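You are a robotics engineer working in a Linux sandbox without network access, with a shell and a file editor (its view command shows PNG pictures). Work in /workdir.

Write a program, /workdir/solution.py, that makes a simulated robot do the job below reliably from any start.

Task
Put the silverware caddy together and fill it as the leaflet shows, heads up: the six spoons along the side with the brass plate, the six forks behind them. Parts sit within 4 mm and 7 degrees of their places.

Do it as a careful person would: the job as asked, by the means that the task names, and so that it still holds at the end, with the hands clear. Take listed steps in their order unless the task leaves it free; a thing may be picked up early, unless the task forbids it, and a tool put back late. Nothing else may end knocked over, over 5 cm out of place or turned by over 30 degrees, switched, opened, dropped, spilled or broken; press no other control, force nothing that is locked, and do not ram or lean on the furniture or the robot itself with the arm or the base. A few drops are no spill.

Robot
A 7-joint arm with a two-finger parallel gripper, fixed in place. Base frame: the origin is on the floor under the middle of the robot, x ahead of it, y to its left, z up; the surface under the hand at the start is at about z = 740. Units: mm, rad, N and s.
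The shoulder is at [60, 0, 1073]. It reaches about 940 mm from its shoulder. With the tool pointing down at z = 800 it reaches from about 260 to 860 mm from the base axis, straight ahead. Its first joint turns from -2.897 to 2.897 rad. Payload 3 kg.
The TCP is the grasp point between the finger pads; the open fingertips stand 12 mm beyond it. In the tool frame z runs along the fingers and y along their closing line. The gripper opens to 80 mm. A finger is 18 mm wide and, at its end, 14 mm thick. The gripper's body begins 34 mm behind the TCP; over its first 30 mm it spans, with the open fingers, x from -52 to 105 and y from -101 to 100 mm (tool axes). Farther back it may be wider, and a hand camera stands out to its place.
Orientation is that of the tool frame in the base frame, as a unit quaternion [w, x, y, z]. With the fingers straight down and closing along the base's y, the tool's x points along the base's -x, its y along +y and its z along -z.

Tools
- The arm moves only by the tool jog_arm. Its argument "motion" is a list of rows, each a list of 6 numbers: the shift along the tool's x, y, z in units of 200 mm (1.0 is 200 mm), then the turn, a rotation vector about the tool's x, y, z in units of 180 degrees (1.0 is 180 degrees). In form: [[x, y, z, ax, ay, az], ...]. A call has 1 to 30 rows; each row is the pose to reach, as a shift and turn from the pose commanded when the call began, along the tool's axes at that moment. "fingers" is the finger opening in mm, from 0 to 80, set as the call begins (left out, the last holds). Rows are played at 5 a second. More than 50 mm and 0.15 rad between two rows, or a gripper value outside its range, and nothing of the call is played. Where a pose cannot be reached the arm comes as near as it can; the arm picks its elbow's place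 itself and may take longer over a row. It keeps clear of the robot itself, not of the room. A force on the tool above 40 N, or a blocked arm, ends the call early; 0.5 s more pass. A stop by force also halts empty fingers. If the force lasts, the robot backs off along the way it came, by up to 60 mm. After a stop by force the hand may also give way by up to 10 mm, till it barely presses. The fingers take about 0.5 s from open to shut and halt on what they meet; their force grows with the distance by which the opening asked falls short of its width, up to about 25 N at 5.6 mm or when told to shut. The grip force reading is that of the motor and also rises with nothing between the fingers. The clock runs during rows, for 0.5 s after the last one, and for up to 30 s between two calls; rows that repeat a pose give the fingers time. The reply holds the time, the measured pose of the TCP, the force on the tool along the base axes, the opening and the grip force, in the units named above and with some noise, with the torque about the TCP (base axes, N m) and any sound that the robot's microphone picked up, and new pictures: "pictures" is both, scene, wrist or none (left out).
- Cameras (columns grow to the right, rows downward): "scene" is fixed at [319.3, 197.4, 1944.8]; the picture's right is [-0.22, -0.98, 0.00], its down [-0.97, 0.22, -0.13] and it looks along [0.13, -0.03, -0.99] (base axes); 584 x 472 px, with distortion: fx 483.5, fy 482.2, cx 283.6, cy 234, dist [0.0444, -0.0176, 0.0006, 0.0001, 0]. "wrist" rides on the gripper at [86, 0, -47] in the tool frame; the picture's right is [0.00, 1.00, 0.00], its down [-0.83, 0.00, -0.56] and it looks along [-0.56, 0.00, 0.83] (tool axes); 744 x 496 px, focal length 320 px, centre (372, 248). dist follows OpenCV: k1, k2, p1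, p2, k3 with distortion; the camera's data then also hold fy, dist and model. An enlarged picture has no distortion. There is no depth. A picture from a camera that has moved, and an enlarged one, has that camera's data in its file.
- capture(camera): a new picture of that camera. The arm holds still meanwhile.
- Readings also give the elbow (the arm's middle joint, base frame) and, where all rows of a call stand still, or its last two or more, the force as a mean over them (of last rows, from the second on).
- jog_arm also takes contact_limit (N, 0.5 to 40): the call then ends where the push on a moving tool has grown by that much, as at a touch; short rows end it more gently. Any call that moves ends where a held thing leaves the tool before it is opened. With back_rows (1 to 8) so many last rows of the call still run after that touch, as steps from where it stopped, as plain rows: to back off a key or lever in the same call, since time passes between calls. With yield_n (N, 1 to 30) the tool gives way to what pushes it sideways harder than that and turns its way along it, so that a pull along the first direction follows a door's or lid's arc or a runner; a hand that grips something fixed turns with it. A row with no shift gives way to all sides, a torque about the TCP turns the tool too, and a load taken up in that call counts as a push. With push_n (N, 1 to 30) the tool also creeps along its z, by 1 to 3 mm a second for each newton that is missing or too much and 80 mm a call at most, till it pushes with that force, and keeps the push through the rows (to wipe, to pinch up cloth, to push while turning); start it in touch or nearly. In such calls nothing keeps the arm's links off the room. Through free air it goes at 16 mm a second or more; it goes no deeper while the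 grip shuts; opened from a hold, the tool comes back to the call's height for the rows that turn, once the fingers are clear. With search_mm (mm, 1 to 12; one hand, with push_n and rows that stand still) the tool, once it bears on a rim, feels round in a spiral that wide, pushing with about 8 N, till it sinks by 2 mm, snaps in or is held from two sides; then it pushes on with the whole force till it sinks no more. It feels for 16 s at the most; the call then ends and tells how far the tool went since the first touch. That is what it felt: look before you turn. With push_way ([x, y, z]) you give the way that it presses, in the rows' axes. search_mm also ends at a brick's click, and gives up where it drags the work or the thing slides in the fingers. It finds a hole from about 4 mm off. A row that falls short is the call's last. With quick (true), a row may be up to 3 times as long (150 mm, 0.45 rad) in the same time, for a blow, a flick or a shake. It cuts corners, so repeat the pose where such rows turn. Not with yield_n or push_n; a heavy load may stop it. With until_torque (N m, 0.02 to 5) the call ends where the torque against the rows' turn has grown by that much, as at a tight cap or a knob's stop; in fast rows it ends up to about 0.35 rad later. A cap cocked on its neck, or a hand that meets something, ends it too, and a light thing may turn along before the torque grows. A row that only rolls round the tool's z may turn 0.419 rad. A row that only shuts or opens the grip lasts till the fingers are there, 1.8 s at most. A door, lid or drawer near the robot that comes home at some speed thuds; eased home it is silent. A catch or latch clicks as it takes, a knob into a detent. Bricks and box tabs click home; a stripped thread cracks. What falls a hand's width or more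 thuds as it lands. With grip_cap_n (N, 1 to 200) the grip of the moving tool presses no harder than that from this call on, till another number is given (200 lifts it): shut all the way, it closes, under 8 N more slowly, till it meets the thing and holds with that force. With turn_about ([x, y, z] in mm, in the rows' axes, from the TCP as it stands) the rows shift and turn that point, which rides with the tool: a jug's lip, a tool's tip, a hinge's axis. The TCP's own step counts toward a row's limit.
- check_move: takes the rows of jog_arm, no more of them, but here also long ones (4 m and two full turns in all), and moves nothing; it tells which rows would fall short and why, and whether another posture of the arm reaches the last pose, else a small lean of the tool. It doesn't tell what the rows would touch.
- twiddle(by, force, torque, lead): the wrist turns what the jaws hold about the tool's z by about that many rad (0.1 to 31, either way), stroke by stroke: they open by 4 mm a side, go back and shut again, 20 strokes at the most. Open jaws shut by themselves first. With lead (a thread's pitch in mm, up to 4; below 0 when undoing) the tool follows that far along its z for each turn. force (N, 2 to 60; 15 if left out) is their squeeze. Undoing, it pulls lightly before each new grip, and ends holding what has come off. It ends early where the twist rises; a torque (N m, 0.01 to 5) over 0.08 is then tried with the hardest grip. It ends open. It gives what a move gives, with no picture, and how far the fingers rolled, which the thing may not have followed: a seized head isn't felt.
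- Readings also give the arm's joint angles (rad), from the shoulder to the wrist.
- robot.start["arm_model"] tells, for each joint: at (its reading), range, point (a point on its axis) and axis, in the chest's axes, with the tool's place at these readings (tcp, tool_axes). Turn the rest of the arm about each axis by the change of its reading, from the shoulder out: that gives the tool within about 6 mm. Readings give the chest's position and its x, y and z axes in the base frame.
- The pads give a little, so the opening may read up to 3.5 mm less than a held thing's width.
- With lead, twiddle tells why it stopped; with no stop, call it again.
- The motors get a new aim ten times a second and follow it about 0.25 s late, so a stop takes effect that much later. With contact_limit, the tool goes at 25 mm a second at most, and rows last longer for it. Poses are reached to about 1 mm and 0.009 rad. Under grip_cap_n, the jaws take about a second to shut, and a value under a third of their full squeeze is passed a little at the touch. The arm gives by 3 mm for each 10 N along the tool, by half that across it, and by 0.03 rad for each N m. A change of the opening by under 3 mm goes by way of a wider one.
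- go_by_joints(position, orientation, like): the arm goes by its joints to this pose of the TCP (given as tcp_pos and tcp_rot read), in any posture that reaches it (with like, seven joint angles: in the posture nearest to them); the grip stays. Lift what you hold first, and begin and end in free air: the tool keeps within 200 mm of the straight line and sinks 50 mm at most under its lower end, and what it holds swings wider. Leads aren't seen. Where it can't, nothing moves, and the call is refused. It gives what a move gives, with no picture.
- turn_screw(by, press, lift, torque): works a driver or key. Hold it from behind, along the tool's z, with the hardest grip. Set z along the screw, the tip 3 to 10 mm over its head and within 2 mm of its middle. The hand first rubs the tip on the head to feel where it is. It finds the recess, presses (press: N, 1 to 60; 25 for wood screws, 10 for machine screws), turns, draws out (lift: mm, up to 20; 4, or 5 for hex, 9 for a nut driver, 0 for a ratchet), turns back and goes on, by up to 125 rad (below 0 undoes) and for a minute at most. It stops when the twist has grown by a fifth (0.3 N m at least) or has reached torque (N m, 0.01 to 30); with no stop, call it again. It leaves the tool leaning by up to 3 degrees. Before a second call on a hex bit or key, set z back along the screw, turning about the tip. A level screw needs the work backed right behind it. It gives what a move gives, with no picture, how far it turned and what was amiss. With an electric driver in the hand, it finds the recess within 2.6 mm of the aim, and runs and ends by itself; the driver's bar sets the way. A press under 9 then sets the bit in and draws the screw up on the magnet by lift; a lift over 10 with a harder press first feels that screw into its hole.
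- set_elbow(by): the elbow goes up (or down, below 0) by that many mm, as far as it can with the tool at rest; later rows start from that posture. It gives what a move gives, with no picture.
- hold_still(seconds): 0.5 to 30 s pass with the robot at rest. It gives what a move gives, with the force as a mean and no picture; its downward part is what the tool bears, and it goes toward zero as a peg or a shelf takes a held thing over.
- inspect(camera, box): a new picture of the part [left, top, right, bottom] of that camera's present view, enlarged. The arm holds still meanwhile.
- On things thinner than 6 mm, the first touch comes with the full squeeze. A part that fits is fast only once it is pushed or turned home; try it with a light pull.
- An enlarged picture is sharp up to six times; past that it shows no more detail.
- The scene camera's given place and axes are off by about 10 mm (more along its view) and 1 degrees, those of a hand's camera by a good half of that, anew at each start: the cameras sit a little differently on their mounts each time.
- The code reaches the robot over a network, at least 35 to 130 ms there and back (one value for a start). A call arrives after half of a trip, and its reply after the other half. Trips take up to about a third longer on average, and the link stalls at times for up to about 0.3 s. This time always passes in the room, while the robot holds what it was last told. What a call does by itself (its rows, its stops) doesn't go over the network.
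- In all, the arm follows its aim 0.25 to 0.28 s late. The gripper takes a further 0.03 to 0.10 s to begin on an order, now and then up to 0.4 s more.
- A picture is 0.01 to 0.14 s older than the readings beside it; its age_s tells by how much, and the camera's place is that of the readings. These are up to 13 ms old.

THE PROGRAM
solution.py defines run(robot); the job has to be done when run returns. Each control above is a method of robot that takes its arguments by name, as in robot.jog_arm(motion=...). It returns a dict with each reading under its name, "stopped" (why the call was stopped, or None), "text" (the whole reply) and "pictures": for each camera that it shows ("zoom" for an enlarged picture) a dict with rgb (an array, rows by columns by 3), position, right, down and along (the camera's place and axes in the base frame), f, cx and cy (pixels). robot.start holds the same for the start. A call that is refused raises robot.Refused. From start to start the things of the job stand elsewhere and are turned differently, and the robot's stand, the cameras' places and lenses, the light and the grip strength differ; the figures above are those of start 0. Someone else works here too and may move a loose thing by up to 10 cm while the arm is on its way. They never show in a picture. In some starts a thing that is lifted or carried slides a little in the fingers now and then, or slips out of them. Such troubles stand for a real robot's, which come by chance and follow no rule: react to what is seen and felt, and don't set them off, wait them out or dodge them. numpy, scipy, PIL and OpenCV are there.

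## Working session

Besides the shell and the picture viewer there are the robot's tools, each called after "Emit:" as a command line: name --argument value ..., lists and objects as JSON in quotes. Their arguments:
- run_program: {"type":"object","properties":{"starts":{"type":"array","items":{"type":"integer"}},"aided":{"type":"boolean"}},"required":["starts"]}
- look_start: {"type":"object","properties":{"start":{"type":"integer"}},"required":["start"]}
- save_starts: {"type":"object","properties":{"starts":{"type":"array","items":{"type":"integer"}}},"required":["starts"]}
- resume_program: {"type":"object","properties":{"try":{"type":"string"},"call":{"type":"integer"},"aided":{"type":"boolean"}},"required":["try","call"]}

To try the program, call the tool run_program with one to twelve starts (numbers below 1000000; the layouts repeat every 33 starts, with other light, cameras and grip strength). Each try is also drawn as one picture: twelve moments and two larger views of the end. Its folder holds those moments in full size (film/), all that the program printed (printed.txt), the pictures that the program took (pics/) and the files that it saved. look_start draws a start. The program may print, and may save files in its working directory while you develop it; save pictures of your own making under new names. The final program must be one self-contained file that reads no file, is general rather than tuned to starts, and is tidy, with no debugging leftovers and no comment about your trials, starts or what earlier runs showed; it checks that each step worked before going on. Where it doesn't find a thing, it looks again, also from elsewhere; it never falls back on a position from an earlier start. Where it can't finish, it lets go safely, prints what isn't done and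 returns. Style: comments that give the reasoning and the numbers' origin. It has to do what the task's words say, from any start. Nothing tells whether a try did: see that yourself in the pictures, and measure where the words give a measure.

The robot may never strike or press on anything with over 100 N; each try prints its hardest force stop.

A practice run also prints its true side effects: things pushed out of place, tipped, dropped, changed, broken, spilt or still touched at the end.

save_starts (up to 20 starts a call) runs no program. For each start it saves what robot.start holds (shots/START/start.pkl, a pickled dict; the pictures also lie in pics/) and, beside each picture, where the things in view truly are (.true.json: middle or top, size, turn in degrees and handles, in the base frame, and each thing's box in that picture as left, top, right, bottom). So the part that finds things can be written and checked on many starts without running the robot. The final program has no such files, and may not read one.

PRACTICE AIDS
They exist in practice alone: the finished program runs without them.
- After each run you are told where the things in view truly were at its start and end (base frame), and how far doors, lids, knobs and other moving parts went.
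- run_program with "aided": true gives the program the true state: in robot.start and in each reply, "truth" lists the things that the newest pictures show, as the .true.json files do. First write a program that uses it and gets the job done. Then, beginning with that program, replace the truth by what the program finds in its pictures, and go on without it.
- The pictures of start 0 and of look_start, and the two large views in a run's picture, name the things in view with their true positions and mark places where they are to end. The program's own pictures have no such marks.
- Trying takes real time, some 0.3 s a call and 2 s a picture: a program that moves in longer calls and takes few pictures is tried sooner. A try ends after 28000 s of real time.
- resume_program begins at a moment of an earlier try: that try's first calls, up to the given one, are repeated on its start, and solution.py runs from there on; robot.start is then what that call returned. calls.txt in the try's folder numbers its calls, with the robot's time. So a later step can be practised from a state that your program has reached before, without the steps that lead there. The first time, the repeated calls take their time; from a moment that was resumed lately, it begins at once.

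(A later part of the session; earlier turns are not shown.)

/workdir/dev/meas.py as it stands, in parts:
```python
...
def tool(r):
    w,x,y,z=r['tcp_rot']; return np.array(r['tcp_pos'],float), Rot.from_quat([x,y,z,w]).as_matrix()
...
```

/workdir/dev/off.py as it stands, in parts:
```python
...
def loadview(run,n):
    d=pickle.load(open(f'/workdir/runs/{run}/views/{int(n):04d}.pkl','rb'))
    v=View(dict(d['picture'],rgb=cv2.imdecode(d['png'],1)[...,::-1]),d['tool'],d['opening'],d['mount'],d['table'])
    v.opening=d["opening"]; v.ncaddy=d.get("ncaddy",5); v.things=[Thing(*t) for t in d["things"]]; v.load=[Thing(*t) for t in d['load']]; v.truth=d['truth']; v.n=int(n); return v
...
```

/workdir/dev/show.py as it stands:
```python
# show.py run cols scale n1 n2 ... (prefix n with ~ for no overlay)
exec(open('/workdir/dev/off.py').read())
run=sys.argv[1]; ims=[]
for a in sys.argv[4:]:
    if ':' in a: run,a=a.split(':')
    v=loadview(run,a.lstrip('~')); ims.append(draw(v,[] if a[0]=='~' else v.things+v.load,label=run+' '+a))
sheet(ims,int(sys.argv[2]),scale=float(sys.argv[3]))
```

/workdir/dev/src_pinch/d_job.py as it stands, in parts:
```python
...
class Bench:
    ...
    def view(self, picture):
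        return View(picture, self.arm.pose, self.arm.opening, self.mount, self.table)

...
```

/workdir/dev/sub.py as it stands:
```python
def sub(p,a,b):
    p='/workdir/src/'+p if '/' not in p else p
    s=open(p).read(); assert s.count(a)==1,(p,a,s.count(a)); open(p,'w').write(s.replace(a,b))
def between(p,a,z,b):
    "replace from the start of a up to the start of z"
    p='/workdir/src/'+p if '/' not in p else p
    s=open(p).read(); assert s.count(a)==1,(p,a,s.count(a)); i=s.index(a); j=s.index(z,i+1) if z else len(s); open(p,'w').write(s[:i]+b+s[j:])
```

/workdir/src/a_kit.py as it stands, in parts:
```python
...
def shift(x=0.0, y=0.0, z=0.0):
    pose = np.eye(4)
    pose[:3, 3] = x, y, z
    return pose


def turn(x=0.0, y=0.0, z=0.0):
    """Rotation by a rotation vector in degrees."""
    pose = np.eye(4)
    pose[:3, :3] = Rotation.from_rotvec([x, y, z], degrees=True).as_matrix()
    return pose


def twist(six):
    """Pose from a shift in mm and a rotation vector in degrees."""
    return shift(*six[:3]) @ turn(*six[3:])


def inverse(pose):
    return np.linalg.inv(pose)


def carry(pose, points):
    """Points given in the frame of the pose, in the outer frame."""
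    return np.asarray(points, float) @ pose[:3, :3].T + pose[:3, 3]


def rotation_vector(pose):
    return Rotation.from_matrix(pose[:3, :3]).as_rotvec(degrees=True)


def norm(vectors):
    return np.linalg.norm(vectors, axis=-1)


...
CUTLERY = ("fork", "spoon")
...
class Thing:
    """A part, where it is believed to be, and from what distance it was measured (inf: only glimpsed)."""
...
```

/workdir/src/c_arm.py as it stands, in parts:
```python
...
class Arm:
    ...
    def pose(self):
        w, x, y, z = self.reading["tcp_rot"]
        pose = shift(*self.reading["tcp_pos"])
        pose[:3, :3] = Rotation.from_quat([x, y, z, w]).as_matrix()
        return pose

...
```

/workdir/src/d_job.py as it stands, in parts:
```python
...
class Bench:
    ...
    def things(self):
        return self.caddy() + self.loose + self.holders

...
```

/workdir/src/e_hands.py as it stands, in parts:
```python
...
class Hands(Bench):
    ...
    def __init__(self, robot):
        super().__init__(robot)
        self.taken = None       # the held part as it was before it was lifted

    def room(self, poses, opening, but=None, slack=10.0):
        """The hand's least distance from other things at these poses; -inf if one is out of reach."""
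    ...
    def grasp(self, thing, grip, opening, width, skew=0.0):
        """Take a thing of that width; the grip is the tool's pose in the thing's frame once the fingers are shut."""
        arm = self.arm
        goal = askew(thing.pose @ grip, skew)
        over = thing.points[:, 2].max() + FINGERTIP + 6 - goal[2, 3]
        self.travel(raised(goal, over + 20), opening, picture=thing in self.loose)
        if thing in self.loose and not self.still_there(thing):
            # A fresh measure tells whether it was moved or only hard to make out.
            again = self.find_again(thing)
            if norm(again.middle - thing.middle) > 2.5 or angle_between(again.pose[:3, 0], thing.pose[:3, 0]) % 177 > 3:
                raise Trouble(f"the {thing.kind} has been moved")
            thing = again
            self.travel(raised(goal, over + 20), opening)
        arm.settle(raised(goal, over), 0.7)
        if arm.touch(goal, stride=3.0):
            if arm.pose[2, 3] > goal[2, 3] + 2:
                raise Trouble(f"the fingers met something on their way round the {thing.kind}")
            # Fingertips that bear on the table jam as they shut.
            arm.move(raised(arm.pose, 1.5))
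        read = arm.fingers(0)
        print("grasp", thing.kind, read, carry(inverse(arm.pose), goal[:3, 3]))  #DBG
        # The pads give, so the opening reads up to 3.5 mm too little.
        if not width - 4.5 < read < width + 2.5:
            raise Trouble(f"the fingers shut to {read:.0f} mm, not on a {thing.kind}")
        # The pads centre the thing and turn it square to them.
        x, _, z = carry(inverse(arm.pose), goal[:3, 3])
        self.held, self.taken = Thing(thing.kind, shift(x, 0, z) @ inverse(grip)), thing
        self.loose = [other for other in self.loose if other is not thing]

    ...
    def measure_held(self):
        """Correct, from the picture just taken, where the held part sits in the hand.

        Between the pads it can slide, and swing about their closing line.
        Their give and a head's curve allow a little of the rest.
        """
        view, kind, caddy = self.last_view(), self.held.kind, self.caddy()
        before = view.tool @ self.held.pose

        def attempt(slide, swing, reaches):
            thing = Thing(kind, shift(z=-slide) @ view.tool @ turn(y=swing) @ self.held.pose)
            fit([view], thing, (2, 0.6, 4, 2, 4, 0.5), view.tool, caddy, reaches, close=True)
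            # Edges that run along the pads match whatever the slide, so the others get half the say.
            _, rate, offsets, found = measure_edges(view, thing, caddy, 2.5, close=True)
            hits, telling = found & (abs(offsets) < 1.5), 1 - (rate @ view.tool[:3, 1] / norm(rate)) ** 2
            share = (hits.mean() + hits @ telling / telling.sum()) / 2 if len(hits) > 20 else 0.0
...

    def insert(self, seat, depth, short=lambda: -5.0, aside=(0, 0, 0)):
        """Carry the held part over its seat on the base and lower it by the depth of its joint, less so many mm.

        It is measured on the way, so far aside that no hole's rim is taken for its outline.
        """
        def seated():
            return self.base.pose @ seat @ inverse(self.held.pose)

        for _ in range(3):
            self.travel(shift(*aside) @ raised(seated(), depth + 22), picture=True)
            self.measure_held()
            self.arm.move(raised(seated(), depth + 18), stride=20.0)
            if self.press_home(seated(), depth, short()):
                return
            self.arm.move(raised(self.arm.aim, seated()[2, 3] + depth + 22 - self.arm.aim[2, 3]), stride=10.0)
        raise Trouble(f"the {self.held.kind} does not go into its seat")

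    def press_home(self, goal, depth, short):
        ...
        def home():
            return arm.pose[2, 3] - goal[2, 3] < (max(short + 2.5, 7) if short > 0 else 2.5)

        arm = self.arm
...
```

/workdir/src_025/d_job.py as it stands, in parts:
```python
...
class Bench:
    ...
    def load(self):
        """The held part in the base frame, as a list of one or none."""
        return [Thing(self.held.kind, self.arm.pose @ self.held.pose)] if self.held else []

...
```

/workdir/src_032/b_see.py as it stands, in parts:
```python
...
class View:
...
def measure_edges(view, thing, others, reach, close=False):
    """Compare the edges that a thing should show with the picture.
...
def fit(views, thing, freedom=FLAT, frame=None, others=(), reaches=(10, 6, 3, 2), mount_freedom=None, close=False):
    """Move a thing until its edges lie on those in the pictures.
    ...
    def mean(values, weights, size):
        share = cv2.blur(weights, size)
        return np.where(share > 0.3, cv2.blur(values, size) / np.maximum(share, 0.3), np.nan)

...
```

View /workdir/dev/m.png

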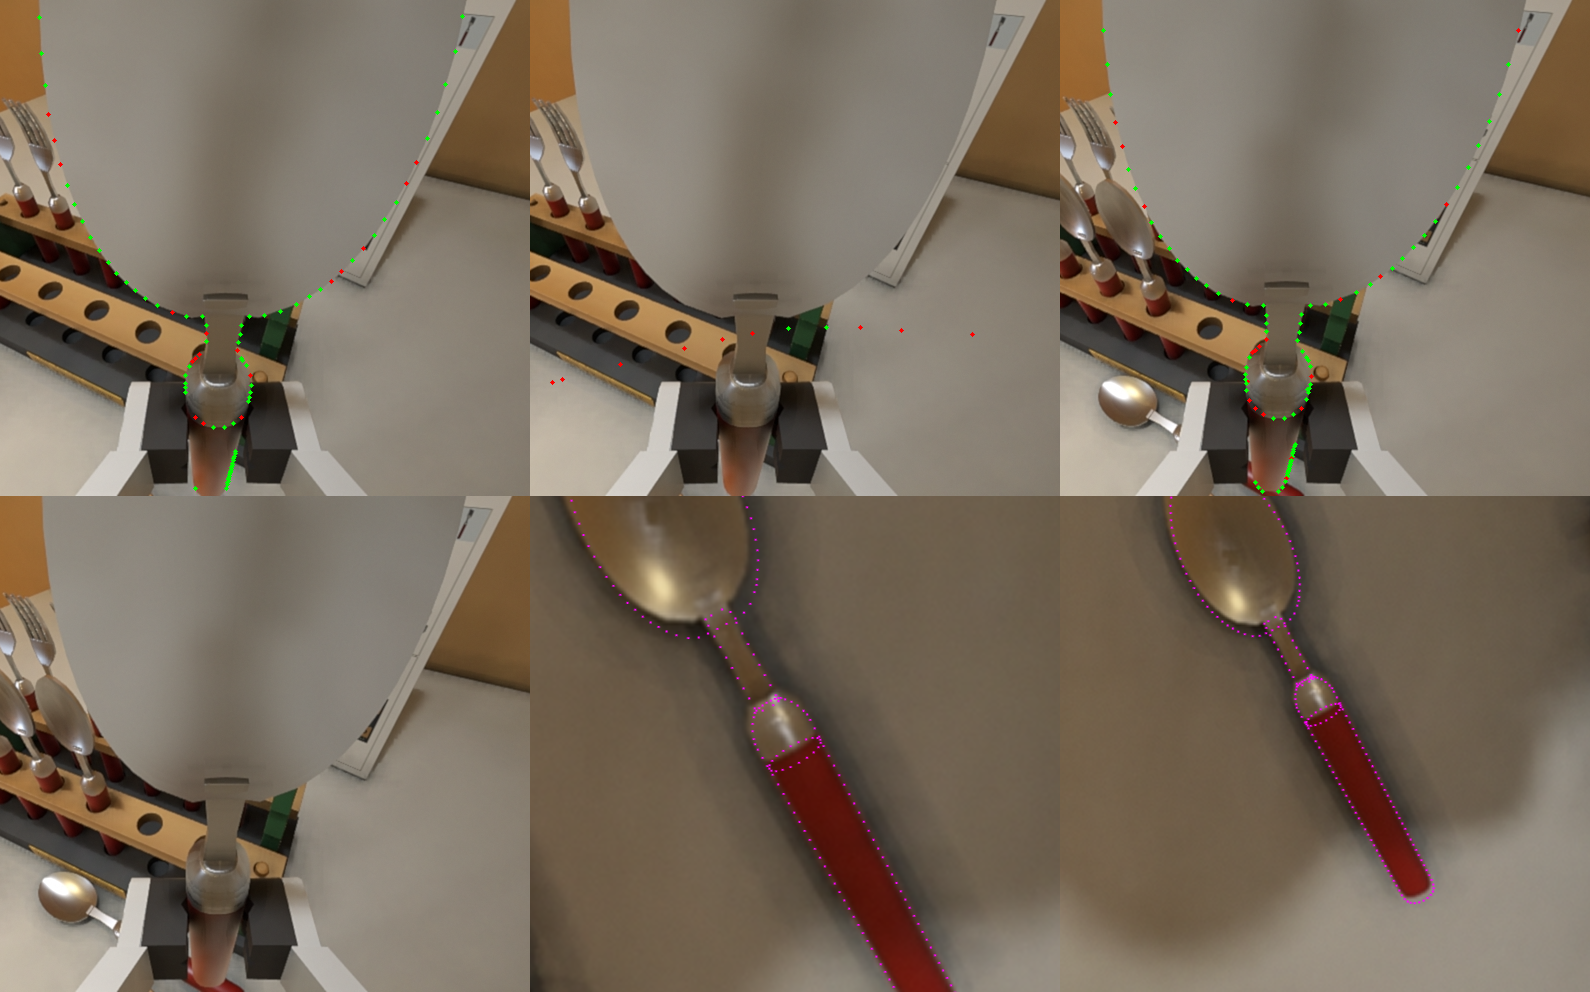

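```bash
cd /workdir; cat > /tmp/e3.py <<'EOF'
exec(open('/workdir/dev/sub.py').read())
sub('e_hands.py','''        self.taken = None       # the held part as it was before it was lifted
''','''        self.taken = None       # the held part as it was before it was lifted
        self.gripped = None     # its pose in the tool frame as the fingers shut
''')
sub('e_hands.py','''        self.held, self.taken = Thing(thing.kind, shift(x, 0, z) @ inverse(grip)), thing
''','''        self.taken, self.gripped = thing, shift(x, 0, z) @ inverse(grip)
        self.held = Thing(thing.kind, self.gripped)
''')
between('e_hands.py','''        before = view.tool @ self.held.pose''','''    def insert''','''        unmoved = Thing(kind, view.tool @ self.gripped)

        def attempt(slide, swing, reaches):
            thing = Thing(kind, shift(z=-slide) @ view.tool @ turn(y=swing) @ self.gripped)
            fit([view], thing, (2, 0.6, 4, 2, 4, 0.5), view.tool, caddy, reaches, close=True)
            # Edges that run along the pads match whatever the slide, so the others get half the say.
            _, rate, offsets, found = measure_edges(view, thing, caddy, 2.5, close=True)
            hits, telling = found & (abs(offsets) < 1.5), 1 - (rate @ view.tool[:3, 1] / norm(rate)) ** 2
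            share = (hits.mean() + hits @ telling / telling.sum()) / 2 if len(hits) > 20 else 0.0
            # Among many tries one may match by chance, so a far one has to match better.
            return share - norm(thing.points - unmoved.points).mean() / 200, thing

        tries = [attempt(0, 0, reaches) for reaches in ((4, 3, 2), (12, 8, 5, 3, 2))]
        # A part in its expected place scores 0.7 to 0.95; below that the search is widened.
        for enough, slides, swings in ((0.72, (-8, -4, 4, 8, 12, 16, 20), [0]),
                                       (0.6, range(0, 31, 6), [-30, -21, -12, -5, 5, 12, 21, 30])):
            if max(share for share, _ in tries) < enough:
                tries += [attempt(slide, swing, (8, 5, 3, 2)) for slide in slides for swing in swings]
        share, thing = max(tries, key=lambda pair: pair[0])
        change = inverse(view.tool) @ thing.pose @ inverse(self.gripped)
        print("held", kind, len(tries), share, change[:3, 3], rotation_vector(change), carry(change, self.gripped[:3, 3]) - self.gripped[:3, 3])  #DBG
        if share < 0.5:
            return
        if kind not in CUTLERY:
            # Flat pads on flat faces leave no other freedom, and the grip
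            # itself is better known than this measure's 3 mm or 2 degrees.
            motion = np.append(change[:3, 3], rotation_vector(change)) * [1, 0, 1, 0, 1, 0]
            change = twist(motion * (abs(motion) > [2.5, 0, 2.5, 0, 1.5, 0]).any())
        self.held.pose = change @ self.gripped

''')
sub('e_hands.py','''            return arm.pose[2, 3] - goal[2, 3] < (max(short + 2.5, 7) if short > 0 else 2.5)
''','''            # Farther aside than the search goes, the part has slid off the rim's outer edge instead.
            miss = arm.pose[:3, 3] - goal[:3, 3]
            return miss[2] < (max(short + 2.5, 7) if short > 0 else 2.5) and norm(miss[:2]) < 9
''')
EOF
python3 /tmp/e3.py; grep -h "\] search" runs/0[23]*/out.txt | head -30
cat > dev/t36.py <<'EOF'
exec(open('/workdir/dev/off.py').read())
import random
S=pickle.load(open('dev/heldsets.pkl','rb')); _p=print; log=[]
print=lambda *a:log.append(a)
class H(Hands):
    def __init__(s,v): s.v=v; s.held=Thing(v.load[0].kind,inverse(v.tool)@v.load[0].pose); s.gripped=s.held.pose
    def last_view(s): return s.v
    def caddy(s): return s.v.things[:s.v.ncaddy]
k=sys.argv[1]; R={}
for run,i,kind,l in S[k]:
    v=loadview(run,i)
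    if not v.load: continue
    h=H(v); h.measure_held(); a=log[-1]; R.setdefault(kind,[]).append([a[2],a[3],*a[6],*a[5]])
    if a[3]<.68 or abs(a[6]).max()>4: _p(run,i,*a,'|',l[:90])
    true=h.held.pose
    if i%3==0:
        # a wrong belief: the true pose is reached by a slide / swing
        sl,sw=random.choice([(-6,0),(5,0),(10,0),(17,0),(3,8),(8,-15),(3,20)])
        h.gripped=turn(y=-sw)@inverse(v.tool)@shift(z=sl)@v.tool@true; h.held.pose=h.gripped; h.measure_held()
        e=norm((h.held.pose-true)[:3,3]); R.setdefault('err',[]).append([e])
        if e>3: _p('   MISS',run,i,kind,sl,sw,'%.1f'%e,(h.held.pose-true)[:3,3],log[-1][2:4])
for kind,x in R.items(): _p(kind,len(x),'\n',np.percentile(x,[0,5,50,95,100],axis=0))
EOF
(python3 dev/t36.py handle > /tmp/h1.txt 2>&1 &  python3 dev/t36.py head > /tmp/h2.txt 2>&1; wait); cut -c1-230 /tmp/h1.txt /tmp/h2.txt
```

```text
[26 71s] search [-1.08  2.33 -0.6 ]
[111 288s] search [-0.17  0.77  0.12]
[194 522s] search [ 0.2  -0.98  0.33]
[84 243s] search [-0.13 -0.63 -0.29]
[135 394s] search [-1.26 -0.43 73.55]
[165 482s] search [ -8.49 -11.73  18.68]
[93 250s] search [ 1.26  0.38 -0.04]
[124 346s] search [-0.01  3.61 -4.57]
[197 530s] search [ 1.31 -1.22  1.72]
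[412 1092s] search [ 0.55  0.38 17.16]
[418 1118s] search [-0.71  1.07 77.63]
[26 94s] search [ 1.53  1.13 13.02]
[32 120s] search [ 3.57  4.94 -0.53]
[220 598s] search [-0.59  0.07  1.71]
[262 702s] search [-0.56 -0.47  1.65]
[407 1127s] search [-0.64  1.52  0.74]
[88 243s] search [-0.91 -0.38 -0.7 ]
[147 424s] search [-0.61  0.36 -0.94]
[177 513s] search [ 1.07 -0.48  0.07]
[210 603s] search [ 0.01 -0.5   0.32]
[248 730s] search [-0.16 -1.07 -0.89]
[284 848s] search [-0.9  -0.84 -0.17]
[340 1046s] search [-0.23  0.09 -0.06]
[374 1155s] search [-0.79 -0.77  0.67]
[408 1268s] search [-0.72 -0.77 -0.93]
[449 1386s] search [-0.13  0.14  1.56]
[79 244s] search [ 0.18 -0.21 -0.48]
[144 428s] search [0.73 0.63 0.94]
[304 937s] search [ 0.25  0.46 -0.82]
[43 125s] search [ 3.03  3.18 12.8 ]
024_start66 347 held spoon 2 0.8479082519432709 [-3.05 -0.19  5.62] [-0.29  1.87  0.26] [-2.21 -0.46  8.45] | [347 937s] held spoon 7 0.64 [-2.82 -0.17  5.41] [-0.51  1.91  0.34] [-1.97 -0.46  8.3 ]
024_start66 416 held spoon 2 0.8491251930794319 [ 0.11 -0.18  2.61] [-0.21  1.27  0.25] [ 0.67 -0.46  4.55] | [416 1125s] held spoon 2 0.74 [-0.86 -0.27  3.28] [-0.47  1.24  0.36] [-0.32 -0.62  5.16]
   MISS 024_start74 357 spoon 8 -15 30.7 [20.55 -4.56 22.33] (9, np.float64(0.6832308307229404))
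025_start110 185 held fork 2 0.80392862313177 [-1.62  0.09  2.26] [ 0.07  3.16 -0.08] [-0.17  0.18  7.04] | [185 592s] held fork 2 0.81 [-1.62  0.09  2.26] [ 0.07  3.16 -0.08] [-0.17  0.18  7.04]
025_start110 255 held spoon 2 0.8388775357085747 [-0.67  0.06  2.27] [-0.02  1.56 -0.08] [0.02 0.19 4.64] | [255 815s] held spoon 2 0.71 [-1.5   0.05  2.9 ] [-0.24  1.45 -0.09] [-0.87  0.29  5.1 ]
025_start110 290 held spoon 2 0.8215253377852724 [0.34 0.07 2.71] [ 0.08  1.38 -0.12] [0.95 0.21 4.81] | [290 932s] held spoon 7 0.69 [-0.62  0.08  3.34] [-0.05  1.35 -0.16] [-0.03  0.34  5.38]
025_start110 483 held fork 2 0.8112277259386839 [-1.46  0.13  1.64] [0.38 1.71 0.03] [-0.73 -0.08  4.21] | [483 1562s] held fork 2 0.81 [-1.46  0.13  1.64] [0.38 1.71 0.03] [-0.73 -0.08  4.21]
   MISS 025_start68 156 fork 8 -15 34.0 [18.3  -1.4  28.63] (57, np.float64(0.6227184019738378))
025_start71 222 held fork 2 0.7783161370670597 [ 0.04 -0.22  0.74] [0.32 2.33 0.44] [ 1.08 -1.02  4.28] | [222 628s] held fork 2 0.79 [ 0.04 -0.22  0.74] [0.32 2.33 0.44] [ 1.08 -1.02  4.28]
025_start71 429 held spoon 2 0.774742864828533 [-0.6  -0.29  6.9 ] [-0.1   4.64 -0.05] [ 1.62 -0.17 13.82] | [429 1263s] held spoon 7 0.6 [-0.82 -0.58  6.96] [-1.67  4.57  0.18] [ 1.36 -0.04 13.76]
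   MISS 025_start73 153 fork 8 -15 3.8 [ 3.61 -0.03 -1.13] (57, np.float64(0.6765404504955559))
025_start73 386 held spoon 2 0.8142220550305074 [ 1.59 -0.37  3.76] [-0.26  0.86  0.13] [ 1.96 -0.45  5.07] | [386 1188s] held spoon 7 0.7 [ 0.87 -0.38  4.28] [-0.31  0.78  0.15] [ 1.2  -0.48  5.47]
   MISS 028_start18 186 fork 8 -15 3.3 [ 3.23  0.05 -0.47] (57, np.float64(0.6916557360496904))
   MISS 028_start18 225 fork 8 -15 3.5 [ 3.52  0.02 -0.39] (57, np.float64(0.6827442268246384))
028_start20 138 held fork 9 0.7583837153536775 [-3.04 -0.03  2.22] [ 0.52  2.19 -0.2 ] [-2.06  0.04  5.55] | [138 423s] held fork 7 0.76 [-3.04 -0.03  2.22] [ 0.52  2.19 -0.2 ] [-2.06  0.04  5.55]
028_start20 200 held fork 2 0.8184050613531528 [-4.77 -0.02  3.03] [ 0.66  3.26 -0.28] [-3.27  0.1   7.96] | [200 637s] held fork 2 0.82 [-4.77 -0.02  3.03] [ 0.66  3.26 -0.28] [-3.27  0.1   7.96]
032_start51 360 held spoon 2 0.7541260764260037 [ 4.62  0.03 -1.39] [ 0.4  -0.71 -0.11] [ 4.33  0.04 -2.48] | [360 1009s] held spoon 55 0.62 [-4.98  0.91 -0.41] [-1.53 22.8  -0.3 ] [11.01  2.4  31.59]
   MISS 032_start51 360 spoon 8 -15 30.7 [23.82 -0.88 19.42] (9, np.float64(0.6598351503621417))
032_start51 540 held spoon 2 0.7432967909607209 [ 4.82  0.05 -1.8 ] [ 0.5  -0.48  0.08] [ 4.61 -0.29 -2.53] | [540 1444s] held spoon 55 0.6 [ 5.62  0.06 -2.12] [ 1.07 -0.5  -0.06] [ 5.41 -0.29 -2.88]
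032_start51 619 held spoon 2 0.7566006793418513 [ 4.56  0.08 -1.58] [ 0.59 -0.38  0.01] [ 4.4  -0.2  -2.16] | [619 1591s] held spoon 55 0.66 [-11.87   1.12   5.09] [-1.54 24.03 -0.21] [ 5.79  2.53 37.
fork 102 
 [[ 2.    0.69 -3.27 -1.11 -3.84 -0.99 -1.37 -0.49]
 [ 2.    0.71 -1.69 -0.83 -2.54 -0.54 -1.05 -0.23]
 [ 2.    0.78 -0.39 -0.21 -1.06  0.14 -0.55  0.05]
 [ 9.    0.84  0.88  0.37  4.    0.78  1.93  0.42]
 [ 9.    0.89  2.42  0.93  7.96  1.21  3.26  0.52]]
err 66 
 [[ 0.01]
 [ 0.01]
 [ 0.09]
 [ 3.72]
 [34.01]]
spoon 100 
 [[ 2.    0.73 -2.21 -0.97 -2.72 -0.85 -0.89 -0.36]
 [ 2.    0.76 -0.77 -0.74 -1.97 -0.49 -0.64 -0.24]
 [ 2.    0.82  0.46 -0.16 -1.28 -0.07 -0.34  0.06]
 [ 2.    0.88  1.64  0.4   4.55  0.51  1.14  0.34]
 [ 2.    0.9   4.61  0.57 13.82  1.05  4.64  0.58]]
025_start110 166 held fork 9 0.825974051332724 [-0.7  -1.15  0.27] [-2.37 -0.05  0.19] [-0.76  5.56  1.5 ] | [166 524s] held fork 2 0.71 [ 1.61  0.07 -2.18] [-1.79 -0.63  0.25] [-0.05  5.13 -1.22]
fork 102 
 [[ 2.    0.68 -1.83 -2.81 -2.87 -2.37 -1.02 -0.38]
 [ 2.    0.71 -1.16 -2.06 -2.65 -0.93 -0.77 -0.24]
 [ 2.    0.78  0.25 -0.72 -1.13  0.54 -0.2  -0.03]
 [ 9.    0.87  1.51  2.17  0.61  0.97  0.21  0.15]
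 [ 9.    0.93  2.51  5.56  1.5   1.3   0.55  0.28]]
spoon 98 
 [[ 2.    0.75 -1.42 -3.88 -3.57 -1.34 -1.05 -0.44]
 [ 2.    0.77 -1.12 -2.97 -2.88 -1.17 -0.79 -0.22]
 [ 2.    0.85  0.29 -1.81 -1.52  0.76 -0.27 -0.01]
 [ 2.    0.9   1.57  2.86 -0.02  1.16  0.12  0.21]
 [ 2.    0.94  2.13  3.33  2.47  1.46  0.28  0.37]]
err 63 
 [[0.05]
 [0.1 ]
 [0.74]
 [2.1 ]
 [2.98]]
```

```bash
cd /workdir; sed -i 's/(0.6, range(0, 31, 6)/(0.66, range(0, 31, 6)/' src/e_hands.py; head -60 runs/032_start49/out.txt | cut -c1-200; sed -n 18,50p runs/032_start49/calls.log | cut -c1-260
```

```text
[6 26s] calib 0.95 0.93 [629.35 513.85 766.  ] 148.67
[6 26s] brass [1.03 0.18]
[9 38s] table 0.3
[10 39s] lacking 27.28 ('end', 147.0, 0.0)
[18 90s] Trouble: the end is not where it was.
[19 95s]    truth [] tcp [448.  505.1 929.5]
[25 108s] base 0.93 [0.2  0.21 0.  ]
[25 108s] lacking 27.28 ('end', 147.0, 0.0)
[32 145s] pull 45.0 -21.0 [45.62 75.14  2.3 ]
[33 148s] pulled [11.8, 13.5, 3.6] [1.31 2.67 3.05]
[41 176s] calib 0.94 0.91 [623.84 505.32 766.3 ] 146.51
[41 176s] brass [1.01 0.18]
[44 189s] table 0.0
[45 190s] lacking 13.13 ('end', 147.0, 0.0)
[51 224s] Trouble: the base was not felt where it was seen.
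[52 224s]    truth [] tcp [746.2 527.1 771.4]
[58 238s] base 0.93 [-0.09  0.08  0.  ]
[58 238s] lacking 13.13 ('end', 147.0, 0.0)
[64 272s] Trouble: the base was not felt where it was seen.
[65 273s]    truth [] tcp [746.3 527.4 771.5]
[71 287s] base 0.93 [ 0.36 -0.19  0.  ]
[71 287s] lacking 13.13 ('end', 147.0, 0.0)
[77 322s] Trouble: the base was not felt where it was seen.
[78 323s]    truth [] tcp [746.  527.3 770.9]
[84 337s] base 0.93 [ 0.2  -0.25  0.  ]
[84 337s] lacking 13.13 ('end', 147.0, 0.0)
[90 371s] Trouble: the base was not felt where it was seen.
[91 372s]    truth [] tcp [746.1 528.2 770.6]
[97 386s] base 0.93 [ 0.11 -0.13  0.  ]
[97 386s] lacking 13.13 ('end', 147.0, 0.0)
[105 419s] Trouble: the end is not where it was.
[106 422s]    truth [] tcp [446.8 504.5 929.8]
[112 434s] base 0.93 [-0.15 -0.26  0.  ]
[112 434s] lacking 13.13 ('end', 147.0, 0.0)
[118 461s] Trouble: the base was not felt where it was seen.
[119 462s]    truth [] tcp [746.8 526.5 770.8]
[125 476s] base 0.93 [ 0.21 -0.2   0.  ]
[125 476s] lacking 13.13 ('end', 147.0, 0.0)
[131 502s] Trouble: the base was not felt where it was seen.
[132 503s]    truth [] tcp [746.4 527.4 771. ]
[134 510s] Not done: the end at x = -147, y = 0 on the base.
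[134 510s] Not done: the end at x = 147, y = 0 on the base.
[134 510s] Not done: the rail at x = 0, y = 34 on the base.
[134 510s] Not done: the rail at x = 0, y = -34 on the base.
[134 510s] Not done: the fork at x = -110, y = 34 on the base.
[134 510s] Not done: the fork at x = -66, y = 34 on the base.
[134 510s] Not done: the fork at x = -22, y = 34 on the base.
[134 510s] Not done: the fork at x = 22, y = 34 on the base.
[134 510s] Not done: the fork at x = 66, y = 34 on the base.
[134 510s] Not done: the fork at x = 110, y = 34 on the base.
[134 510s] Not done: the spoon at x = -110, y = -34 on the base.
[134 510s] Not done: the spoon at x = -66, y = -34 on the base.
[134 510s] Not done: the spoon at x = -22, y = -34 on the base.
[134 510s] Not done: the spoon at x = 22, y = -34 on the base.
[134 510s] Not done: the spoon at x = 66, y = -34 on the base.
[134 510s] Not done: the spoon at x = 110, y = -34 on the base.
18 jog_arm 7 {'fingers': 80.0, 'pictures': 'wrist'} -> 89.9 [448.0, 505.1, 929.4] [-0.023, -0.441, 0.897, -0.012] F [0.05, -0.13, -0.85] T [0.02, 0.02, 0.0] w 79.7 0.1 J [ 58.  26.  -6. 104.   3.  54.  -2.]  
19 jog_arm 1 {'pictures': 'wrist'} -> 95.4 [448.0, 505.1, 929.5] [-0.023, -0.441, 0.897, -0.012] F [0.2, -0.49, 0.05] T [0.0, 0.05, 0.01] w 79.7 0.2 J [ 58.  26.  -6. 104.   3.  54.  -2.]  
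20 jog_arm 2 {} -> 96.5 [448.0, 505.0, 929.5] [-0.023, -0.441, 0.897, -0.012] F [-0.02, -0.16, -0.09] T [-0.01, 0.02, 0.04] w 79.7 0.0 J [ 58.  26.  -6. 104.   3.  54.  -2.]  
21 jog_arm 3 {'fingers': 80.0} -> 97.7 [448.0, 505.1, 929.5] [-0.023, -0.441, 0.897, -0.012] F [0.01, 0.09, 0.04] T [0.01, 0.0, -0.01] w 79.7 0.1 J [ 58.  26.  -6. 104.   3.  54.  -2.]  
22 jog_arm 3 {} -> 98.9 [449.5, 506.1, 968.9] [-0.023, -0.441, 0.897, -0.012] F [-0.2, 0.5, 0.7] T [-0.03, 0.05, 0.03] w 79.7 0.1 J [ 58.  23.  -6. 102.   3.  58.  -2.]  
23 jog_arm 15 {} -> 102.6 [356.9, 268.0, 1150.3] [-0.001, -0.359, 0.933, 0.001] F [0.02, -0.63, -0.19] T [0.0, 0.0, -0.02] w 79.7 0.1 J [ 55. -29. -11. 135.  -5.  74.   5.]  
24 go_by_joints 0 {'position': [356.9215294783652, 267.92538188057534, 1150.3], 'orientation': [5.715152233271116e-17, -0.3589541588448913, 0.9333551906149965, 2.1979603083501336e-17], 'like': [0.73429426761857, -0.4363323129985824, 0.0, 2.356194490192345, 0.0
25 jog_arm 16 {'fingers': 80.0, 'pictures': 'wrist'} -> 107.7 [616.2, 499.5, 1025.4] [-0.032, -0.358, 0.933, -0.013] F [0.25, 0.33, -0.53] T [0.0, -0.02, 0.02] w 79.7 0.1 J [40. 45.  3. 57. -2. 82.  1.]  
26 jog_arm 9 {'fingers': 80.0, 'pictures': 'wrist'} -> 110.5 [465.7, 492.0, 1052.6] [-0.061, -0.428, 0.901, -0.028] F [-0.45, 0.08, -0.34] T [-0.02, 0.03, 0.0] w 79.7 0.1 J [44. 21.  7. 91. -3. 76.  1.]  
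27 jog_arm 10 {'fingers': 80.0, 'pictures': 'wrist'} -> 117.7 [686.9, 356.9, 1052.8] [-0.067, -0.257, 0.964, -0.018] F [0.8, -0.1, 0.1] T [0.01, 0.02, 0.02] w 79.7 0.1 J [31. 41. -3. 59.  2. 88. -1.]  
28 jog_arm 10 {'fingers': 80.0, 'pictures': 'wrist'} -> 124.8 [533.4, 305.9, 990.4] [0.103, -0.115, 0.988, 0.011] F [-0.11, -0.24, -0.77] T [0.0, -0.02, -0.02] w 79.7 0.1 J [ 37.   4.  -3. 130.  -7.  35.  25.]  
29 jog_arm 7 {'fingers': 80.0, 'pictures': 'wrist'} -> 131.5 [409.5, 448.5, 990.1] [0.098, -0.394, 0.913, 0.041] F [0.0, 0.9, 0.2] T [0.02, 0.0, -0.02] w 79.7 0.0 J [ 44.   4.   8. 130.  -3.  34.   8.]  
30 jog_arm 17 {'fingers': 3.0} -> 139.8 [712.4, 564.7, 798.5] [0.203, -0.34, 0.915, 0.076] F [0.12, -0.07, -0.52] T [0.0, 0.04, 0.0] w 3.3 0.1 J [40. 74.  3. 48. -3. 33.  1.]  
31 jog_arm 11 {'contact_limit': 3.0} -> 142.6 [713.0, 563.5, 768.1] [0.203, -0.34, 0.915, 0.076] F [-0.3, 0.3, 0.0] T [0.04, 0.02, 0.02] w 3.3 0.0 J [40. 79.  3. 43. -3. 33.  1.]  
32 jog_arm 12 {'contact_limit': 3.0} -> 144.9 [707.4, 554.3, 768.6] [0.203, -0.34, 0.915, 0.076] F [0.8, 0.5, -0.9] T [-0.02, 0.02, 0.0] w 3.3 0.0 J [39. 74.  3. 52. -3. 29.  1.] stopped in row 8: the force on the tool changed by as much as was aske {'stopped 
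33 jog_arm 11 {} -> 147.7 [699.1, 541.7, 774.7] [0.21, -0.343, 0.912, 0.079] F [11.8, 13.5, 3.6] T [0.03, -0.13, 0.25] w 3.2 0.0 J [38. 68.  3. 63. -4. 23.  1.]  
34 jog_arm 1 {} -> 148.5 [700.0, 542.4, 772.5] [0.205, -0.341, 0.914, 0.077] F [-0.3, 0.4, 5.0] T [-0.08, 0.01, -0.04] w 3.2 0.0 J [39. 69.  3. 61. -4. 25.  1.]  
35 jog_arm 4 {} -> 150.1 [701.3, 543.0, 918.1] [0.203, -0.34, 0.915, 0.076] F [-0.3, -0.3, -0.5] T [0.0, -0.01, 0.02] w 3.2 0.0 J [38. 53.  3. 68. -4. 34.  1.]  
36 jog_arm 15 {'fingers': 80.0, 'pictures': 'wrist'} -> 153.8 [495.4, 365.9, 1074.9] [-0.067, -0.343, 0.937, -0.025] F [-0.48, -0.61, 0.25] T [0.03, 0.03, 0.02] w 80.2 0.1 J [ 35.   8.   6. 106.  -1.  74.   1.]  
37 jog_arm 19 {'fingers': 80.0, 'pictures': 'wrist'} -> 161.7 [656.2, 508.8, 993.5] [0.003, 0.911, -0.412, 0.0] F [0.14, 0.09, -0.34] T [0.03, 0.02, 0.0] w 80.2 0.1 J [ 33.  55.  15.  47. -13.  80. -87.]  
38 jog_arm 16 {'fingers': 80.0, 'pictures': 'wrist'} -> 165.7 [604.2, 495.2, 963.4] [-0.106, -0.469, 0.875, -0.057] F [0.28, 0.34, -0.4] T [0.02, 0.0, -0.03] w 80.2 0.0 J [ 41.  55.   4.  48.  -6.  91. -12.]  
39 jog_arm 16 {'fingers': 80.0, 'pictures': 'wrist'} -> 169.6 [592.0, 577.0, 993.1] [0.001, 0.162, 0.987, -0.001] F [0.03, 0.3, 0.31] T [-0.01, 0.03, 0.03] w 80.2 0.0 J [50. 54. -5. 47.  4. 79. 65.]  
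40 jog_arm 14 {'fingers': 80.0, 'pictures': 'wrist'} -> 173.2 [704.1, 432.4, 967.9] [-0.031, -0.472, 0.881, -0.018] F [0.21, 0.11, -0.43] T [-0.01, 0.01, -0.01] w 80.2 0.0 J [ 32.  56.   4.  46.  -5.  82. -21.]  
41 jog_arm 10 {'fingers': 80.0, 'pictures': 'wrist'} -> 176.0 [496.6, 472.4, 973.6] [0.091, -0.471, 0.876, 0.05] F [-0.56, 0.21, -0.06] T [-0.02, -0.02, 0.0] w 80.2 0.0 J [ 41.  17.   6. 114.   0.  37. -10.]  
42 jog_arm 12 {'fingers': 3.0} -> 185.1 [623.8, 505.7, 805.6] [0.001, -0.36, 0.933, 0.002] F [-0.14, 0.31, -0.59] T [0.0, 0.02, -0.02] w 3.0 0.1 J [41. 57.  2. 69. -2. 53.  1.]  
43 jog_arm 1 {} -> 186.1 [623.9, 504.8, 784.8] [-0.002, -0.356, 0.935, -0.002] F [0.0, 0.1, -1.0] T [-0.01, -0.02, -0.01] w 3.0 0.0 J [41. 60.  2. 67. -2. 53.  1.]  
44 jog_arm 14 {'contact_limit': 3.0} -> 188.7 [623.7, 505.7, 778.3] [-0.002, -0.356, 0.935, -0.002] F [-0.4, 0.4, 0.5] T [0.0, -0.02, 0.02] w 3.0 0.0 J [41. 61.  2. 67. -2. 53.  1.] stopped in row 10: the force on the tool changed by as much as was ask {'stopp
45 jog_arm 1 {} -> 189.5 [623.7, 505.9, 814.5] [0.002, -0.36, 0.933, 0.003] F [0.2, 0.8, -1.4] T [-0.02, 0.01, 0.0] w 3.0 0.0 J [40. 56.  2. 69. -2. 54.  1.]  
46 jog_arm 14 {'fingers': 80.0, 'pictures': 'wrist'} -> 193.0 [458.1, 488.5, 1052.5] [-0.06, -0.429, 0.901, -0.028] F [-0.86, -0.57, -0.12] T [0.03, -0.02, 0.01] w 79.6 0.1 J [44. 20.  8. 93. -3. 75.  1.]  
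47 jog_arm 10 {'fingers': 80.0, 'pictures': 'wrist'} -> 199.5 [674.7, 346.0, 1051.6] [-0.069, -0.256, 0.964, -0.018] F [0.5, 0.7, 0.4] T [-0.04, -0.01, 0.04] w 79.6 0.0 J [30. 37. -0. 66.  0. 85. -1.]  
48 jog_arm 10 {'fingers': 80.0, 'pictures': 'wrist'} -> 206.6 [533.2, 307.2, 989.6] [0.105, -0.114, 0.988, 0.012] F [0.18, 0.21, -0.77] T [0.01, 0.01, 0.0] w 79.6 0.0 J [ 34.   4.  -0. 130.  -7.  35.  26.]  
49 jog_arm 7 {'fingers': 80.0, 'pictures': 'wrist'} -> 212.8 [409.3, 449.9, 990.2] [0.094, -0.392, 0.914, 0.042] F [-0.67, 0.39, 0.07] T [-0.01, -0.02, -0.01] w 79.6 0.2 J [ 42.   5.  11. 129.  -3.  34.   8.]  
50 jog_arm 18 {'fingers': 3.0} -> 220.6 [747.1, 527.1, 799.7] [0.247, -0.311, 0.914, 0.082] F [0.79, 0.32, -0.31] T [-0.02, 0.02, 0.0] w 2.5 0.1 J [36. 72.  2. 54. -4. 24.  2.]  
```

Emit:
look_start --start 16

```text
time: 0.0
tcp_pos: [459.7, 120.8, 1019.8]
tcp_rot: [0.0, 0.0, 1.0, 0.0]
contact_force: [0.7, -0.4, 0.0]
torque: [0.02, 0.02, 0.0]
width: 80.0
grip_force: 0.0
joint angles: [0.286, -0.328, 0.007, 2.562, 0.002, 0.906, 0.291]
elbow: [34.2, -6.5, 1399.3]
chest position: [-0.0, -0.1, 1073.0]
chest axes: [[1.0, 0.0002, 0.0], [-0.0002, 1.0, 0.0], [0.0, 0.0, 1.0]]
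pictures: runs/033_start16/pics/000_scene.png, runs/033_start16/pics/000_wrist.png
```

View /workdir/runs/033_start16/pics/000_scene.png

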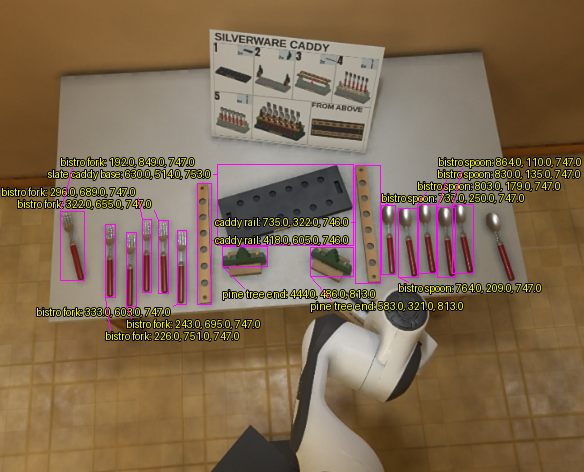

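```bash
cd /workdir; ls runs/032_start49/views | head -20; python3 dev/show.py 032_start49 3 0.7 10 11 12 13 14 15 16 17 18; cat runs/032_start49/printed.txt | head; ls runs/032_start49
```

```text
0001.pkl
0002.pkl
0003.pkl
0004.pkl
0005.pkl
0006.pkl
0011.pkl
0012.pkl
0013.pkl
0014.pkl
0015.pkl
0016.pkl
0017.pkl
0018.pkl
0019.pkl
0025.pkl
0026.pkl
0027.pkl
0028.pkl
0029.pkl
left: [('end', -147.0, 0.0), ('end', 147.0, 0.0), ('rail', 0.0, 34.0), ('rail', 0.0, -34.0), ('fork', -110.0, 34.0), ('fork', -66.0, 34.0), ('fork', -22.0, 34.0), ('fork', 22.0, 34.0), ('fork', 66.0, 34.0), ('fork', 110.0, 34.0), ('spoon', -110.0, -34.0), ('spoon', -66.0, -34.0), ('spoon', -22.0, -34.0), ('spoon', 22.0, -34.0), ('spoon', 66.0, -34.0), ('spoon', 110.0, -34.0)] t 509.9
calls.log
calls.txt
film
film.png
out.txt
pics
printed.txt
solution.py
viewsTraceback (most recent call last):
  File "/workdir/dev/show.py", line 6, in <module>
    v=loadview(run,a.lstrip('~')); ims.append(draw(v,[] if a[0]=='~' else v.things+v.load,label=run+' '+a))
  File "<string>", line 31, in loadview
FileNotFoundError: [Errno 2] No such file or directory: '/workdir/runs/032_start49/views/0010.pkl'
```

View /workdir/dev/m.png

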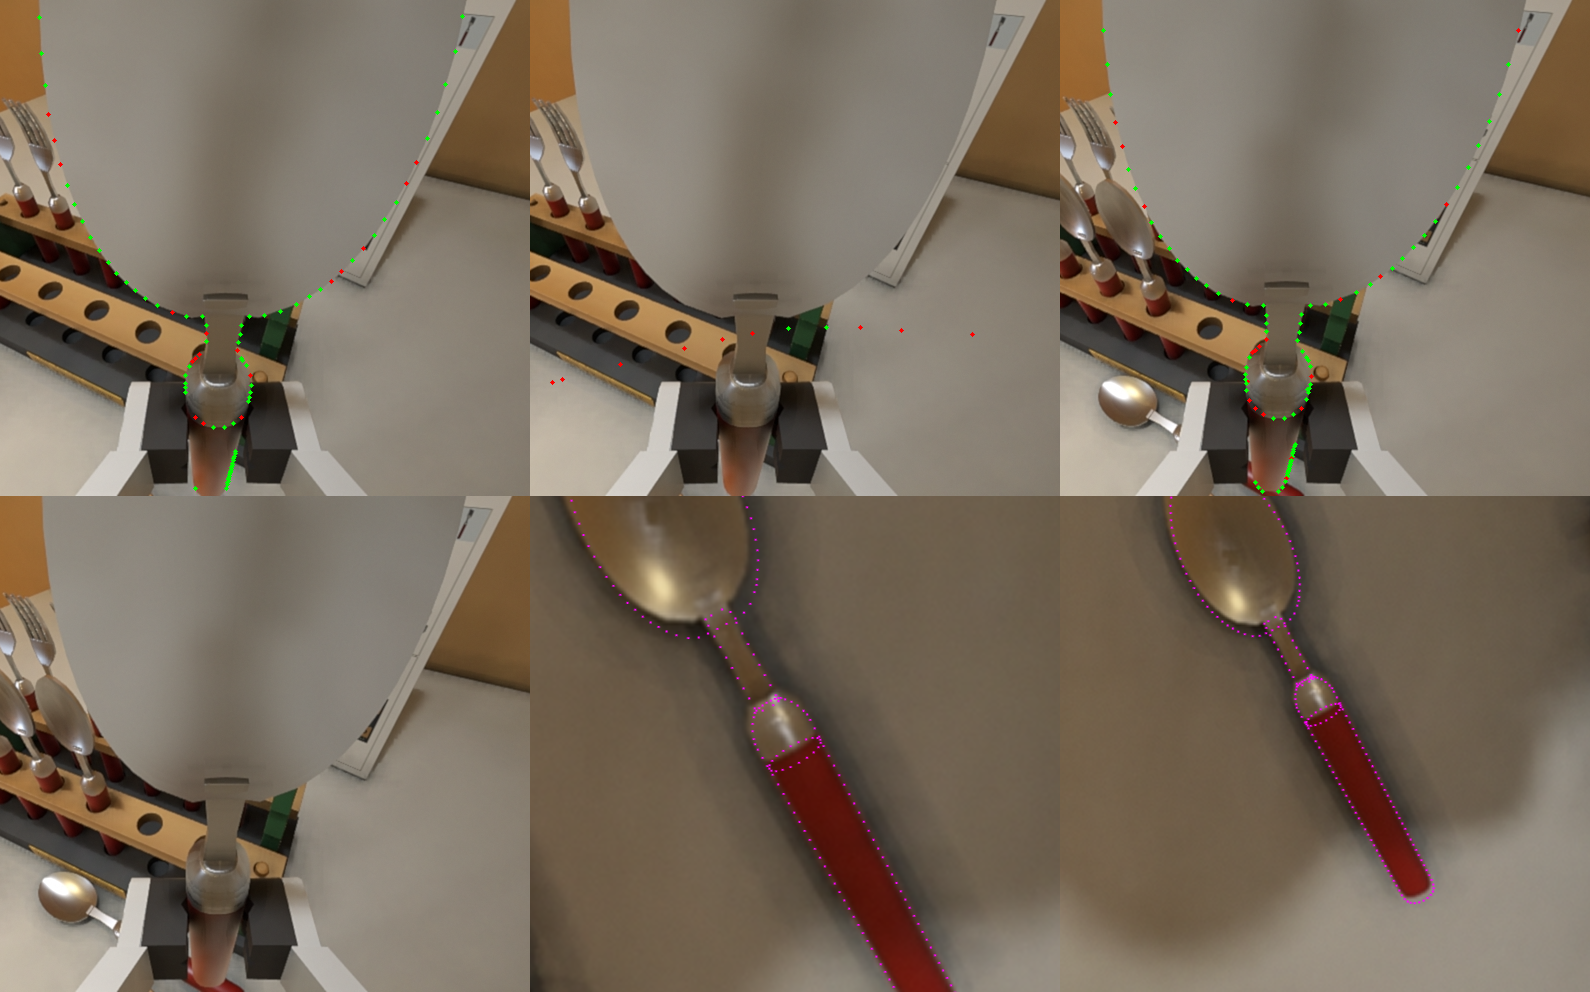

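```bash
cd /workdir; python3 dev/show.py 032_start49 3 0.7 11 12 13 14 15 16 17 18 19
```

```text
(no output)
```

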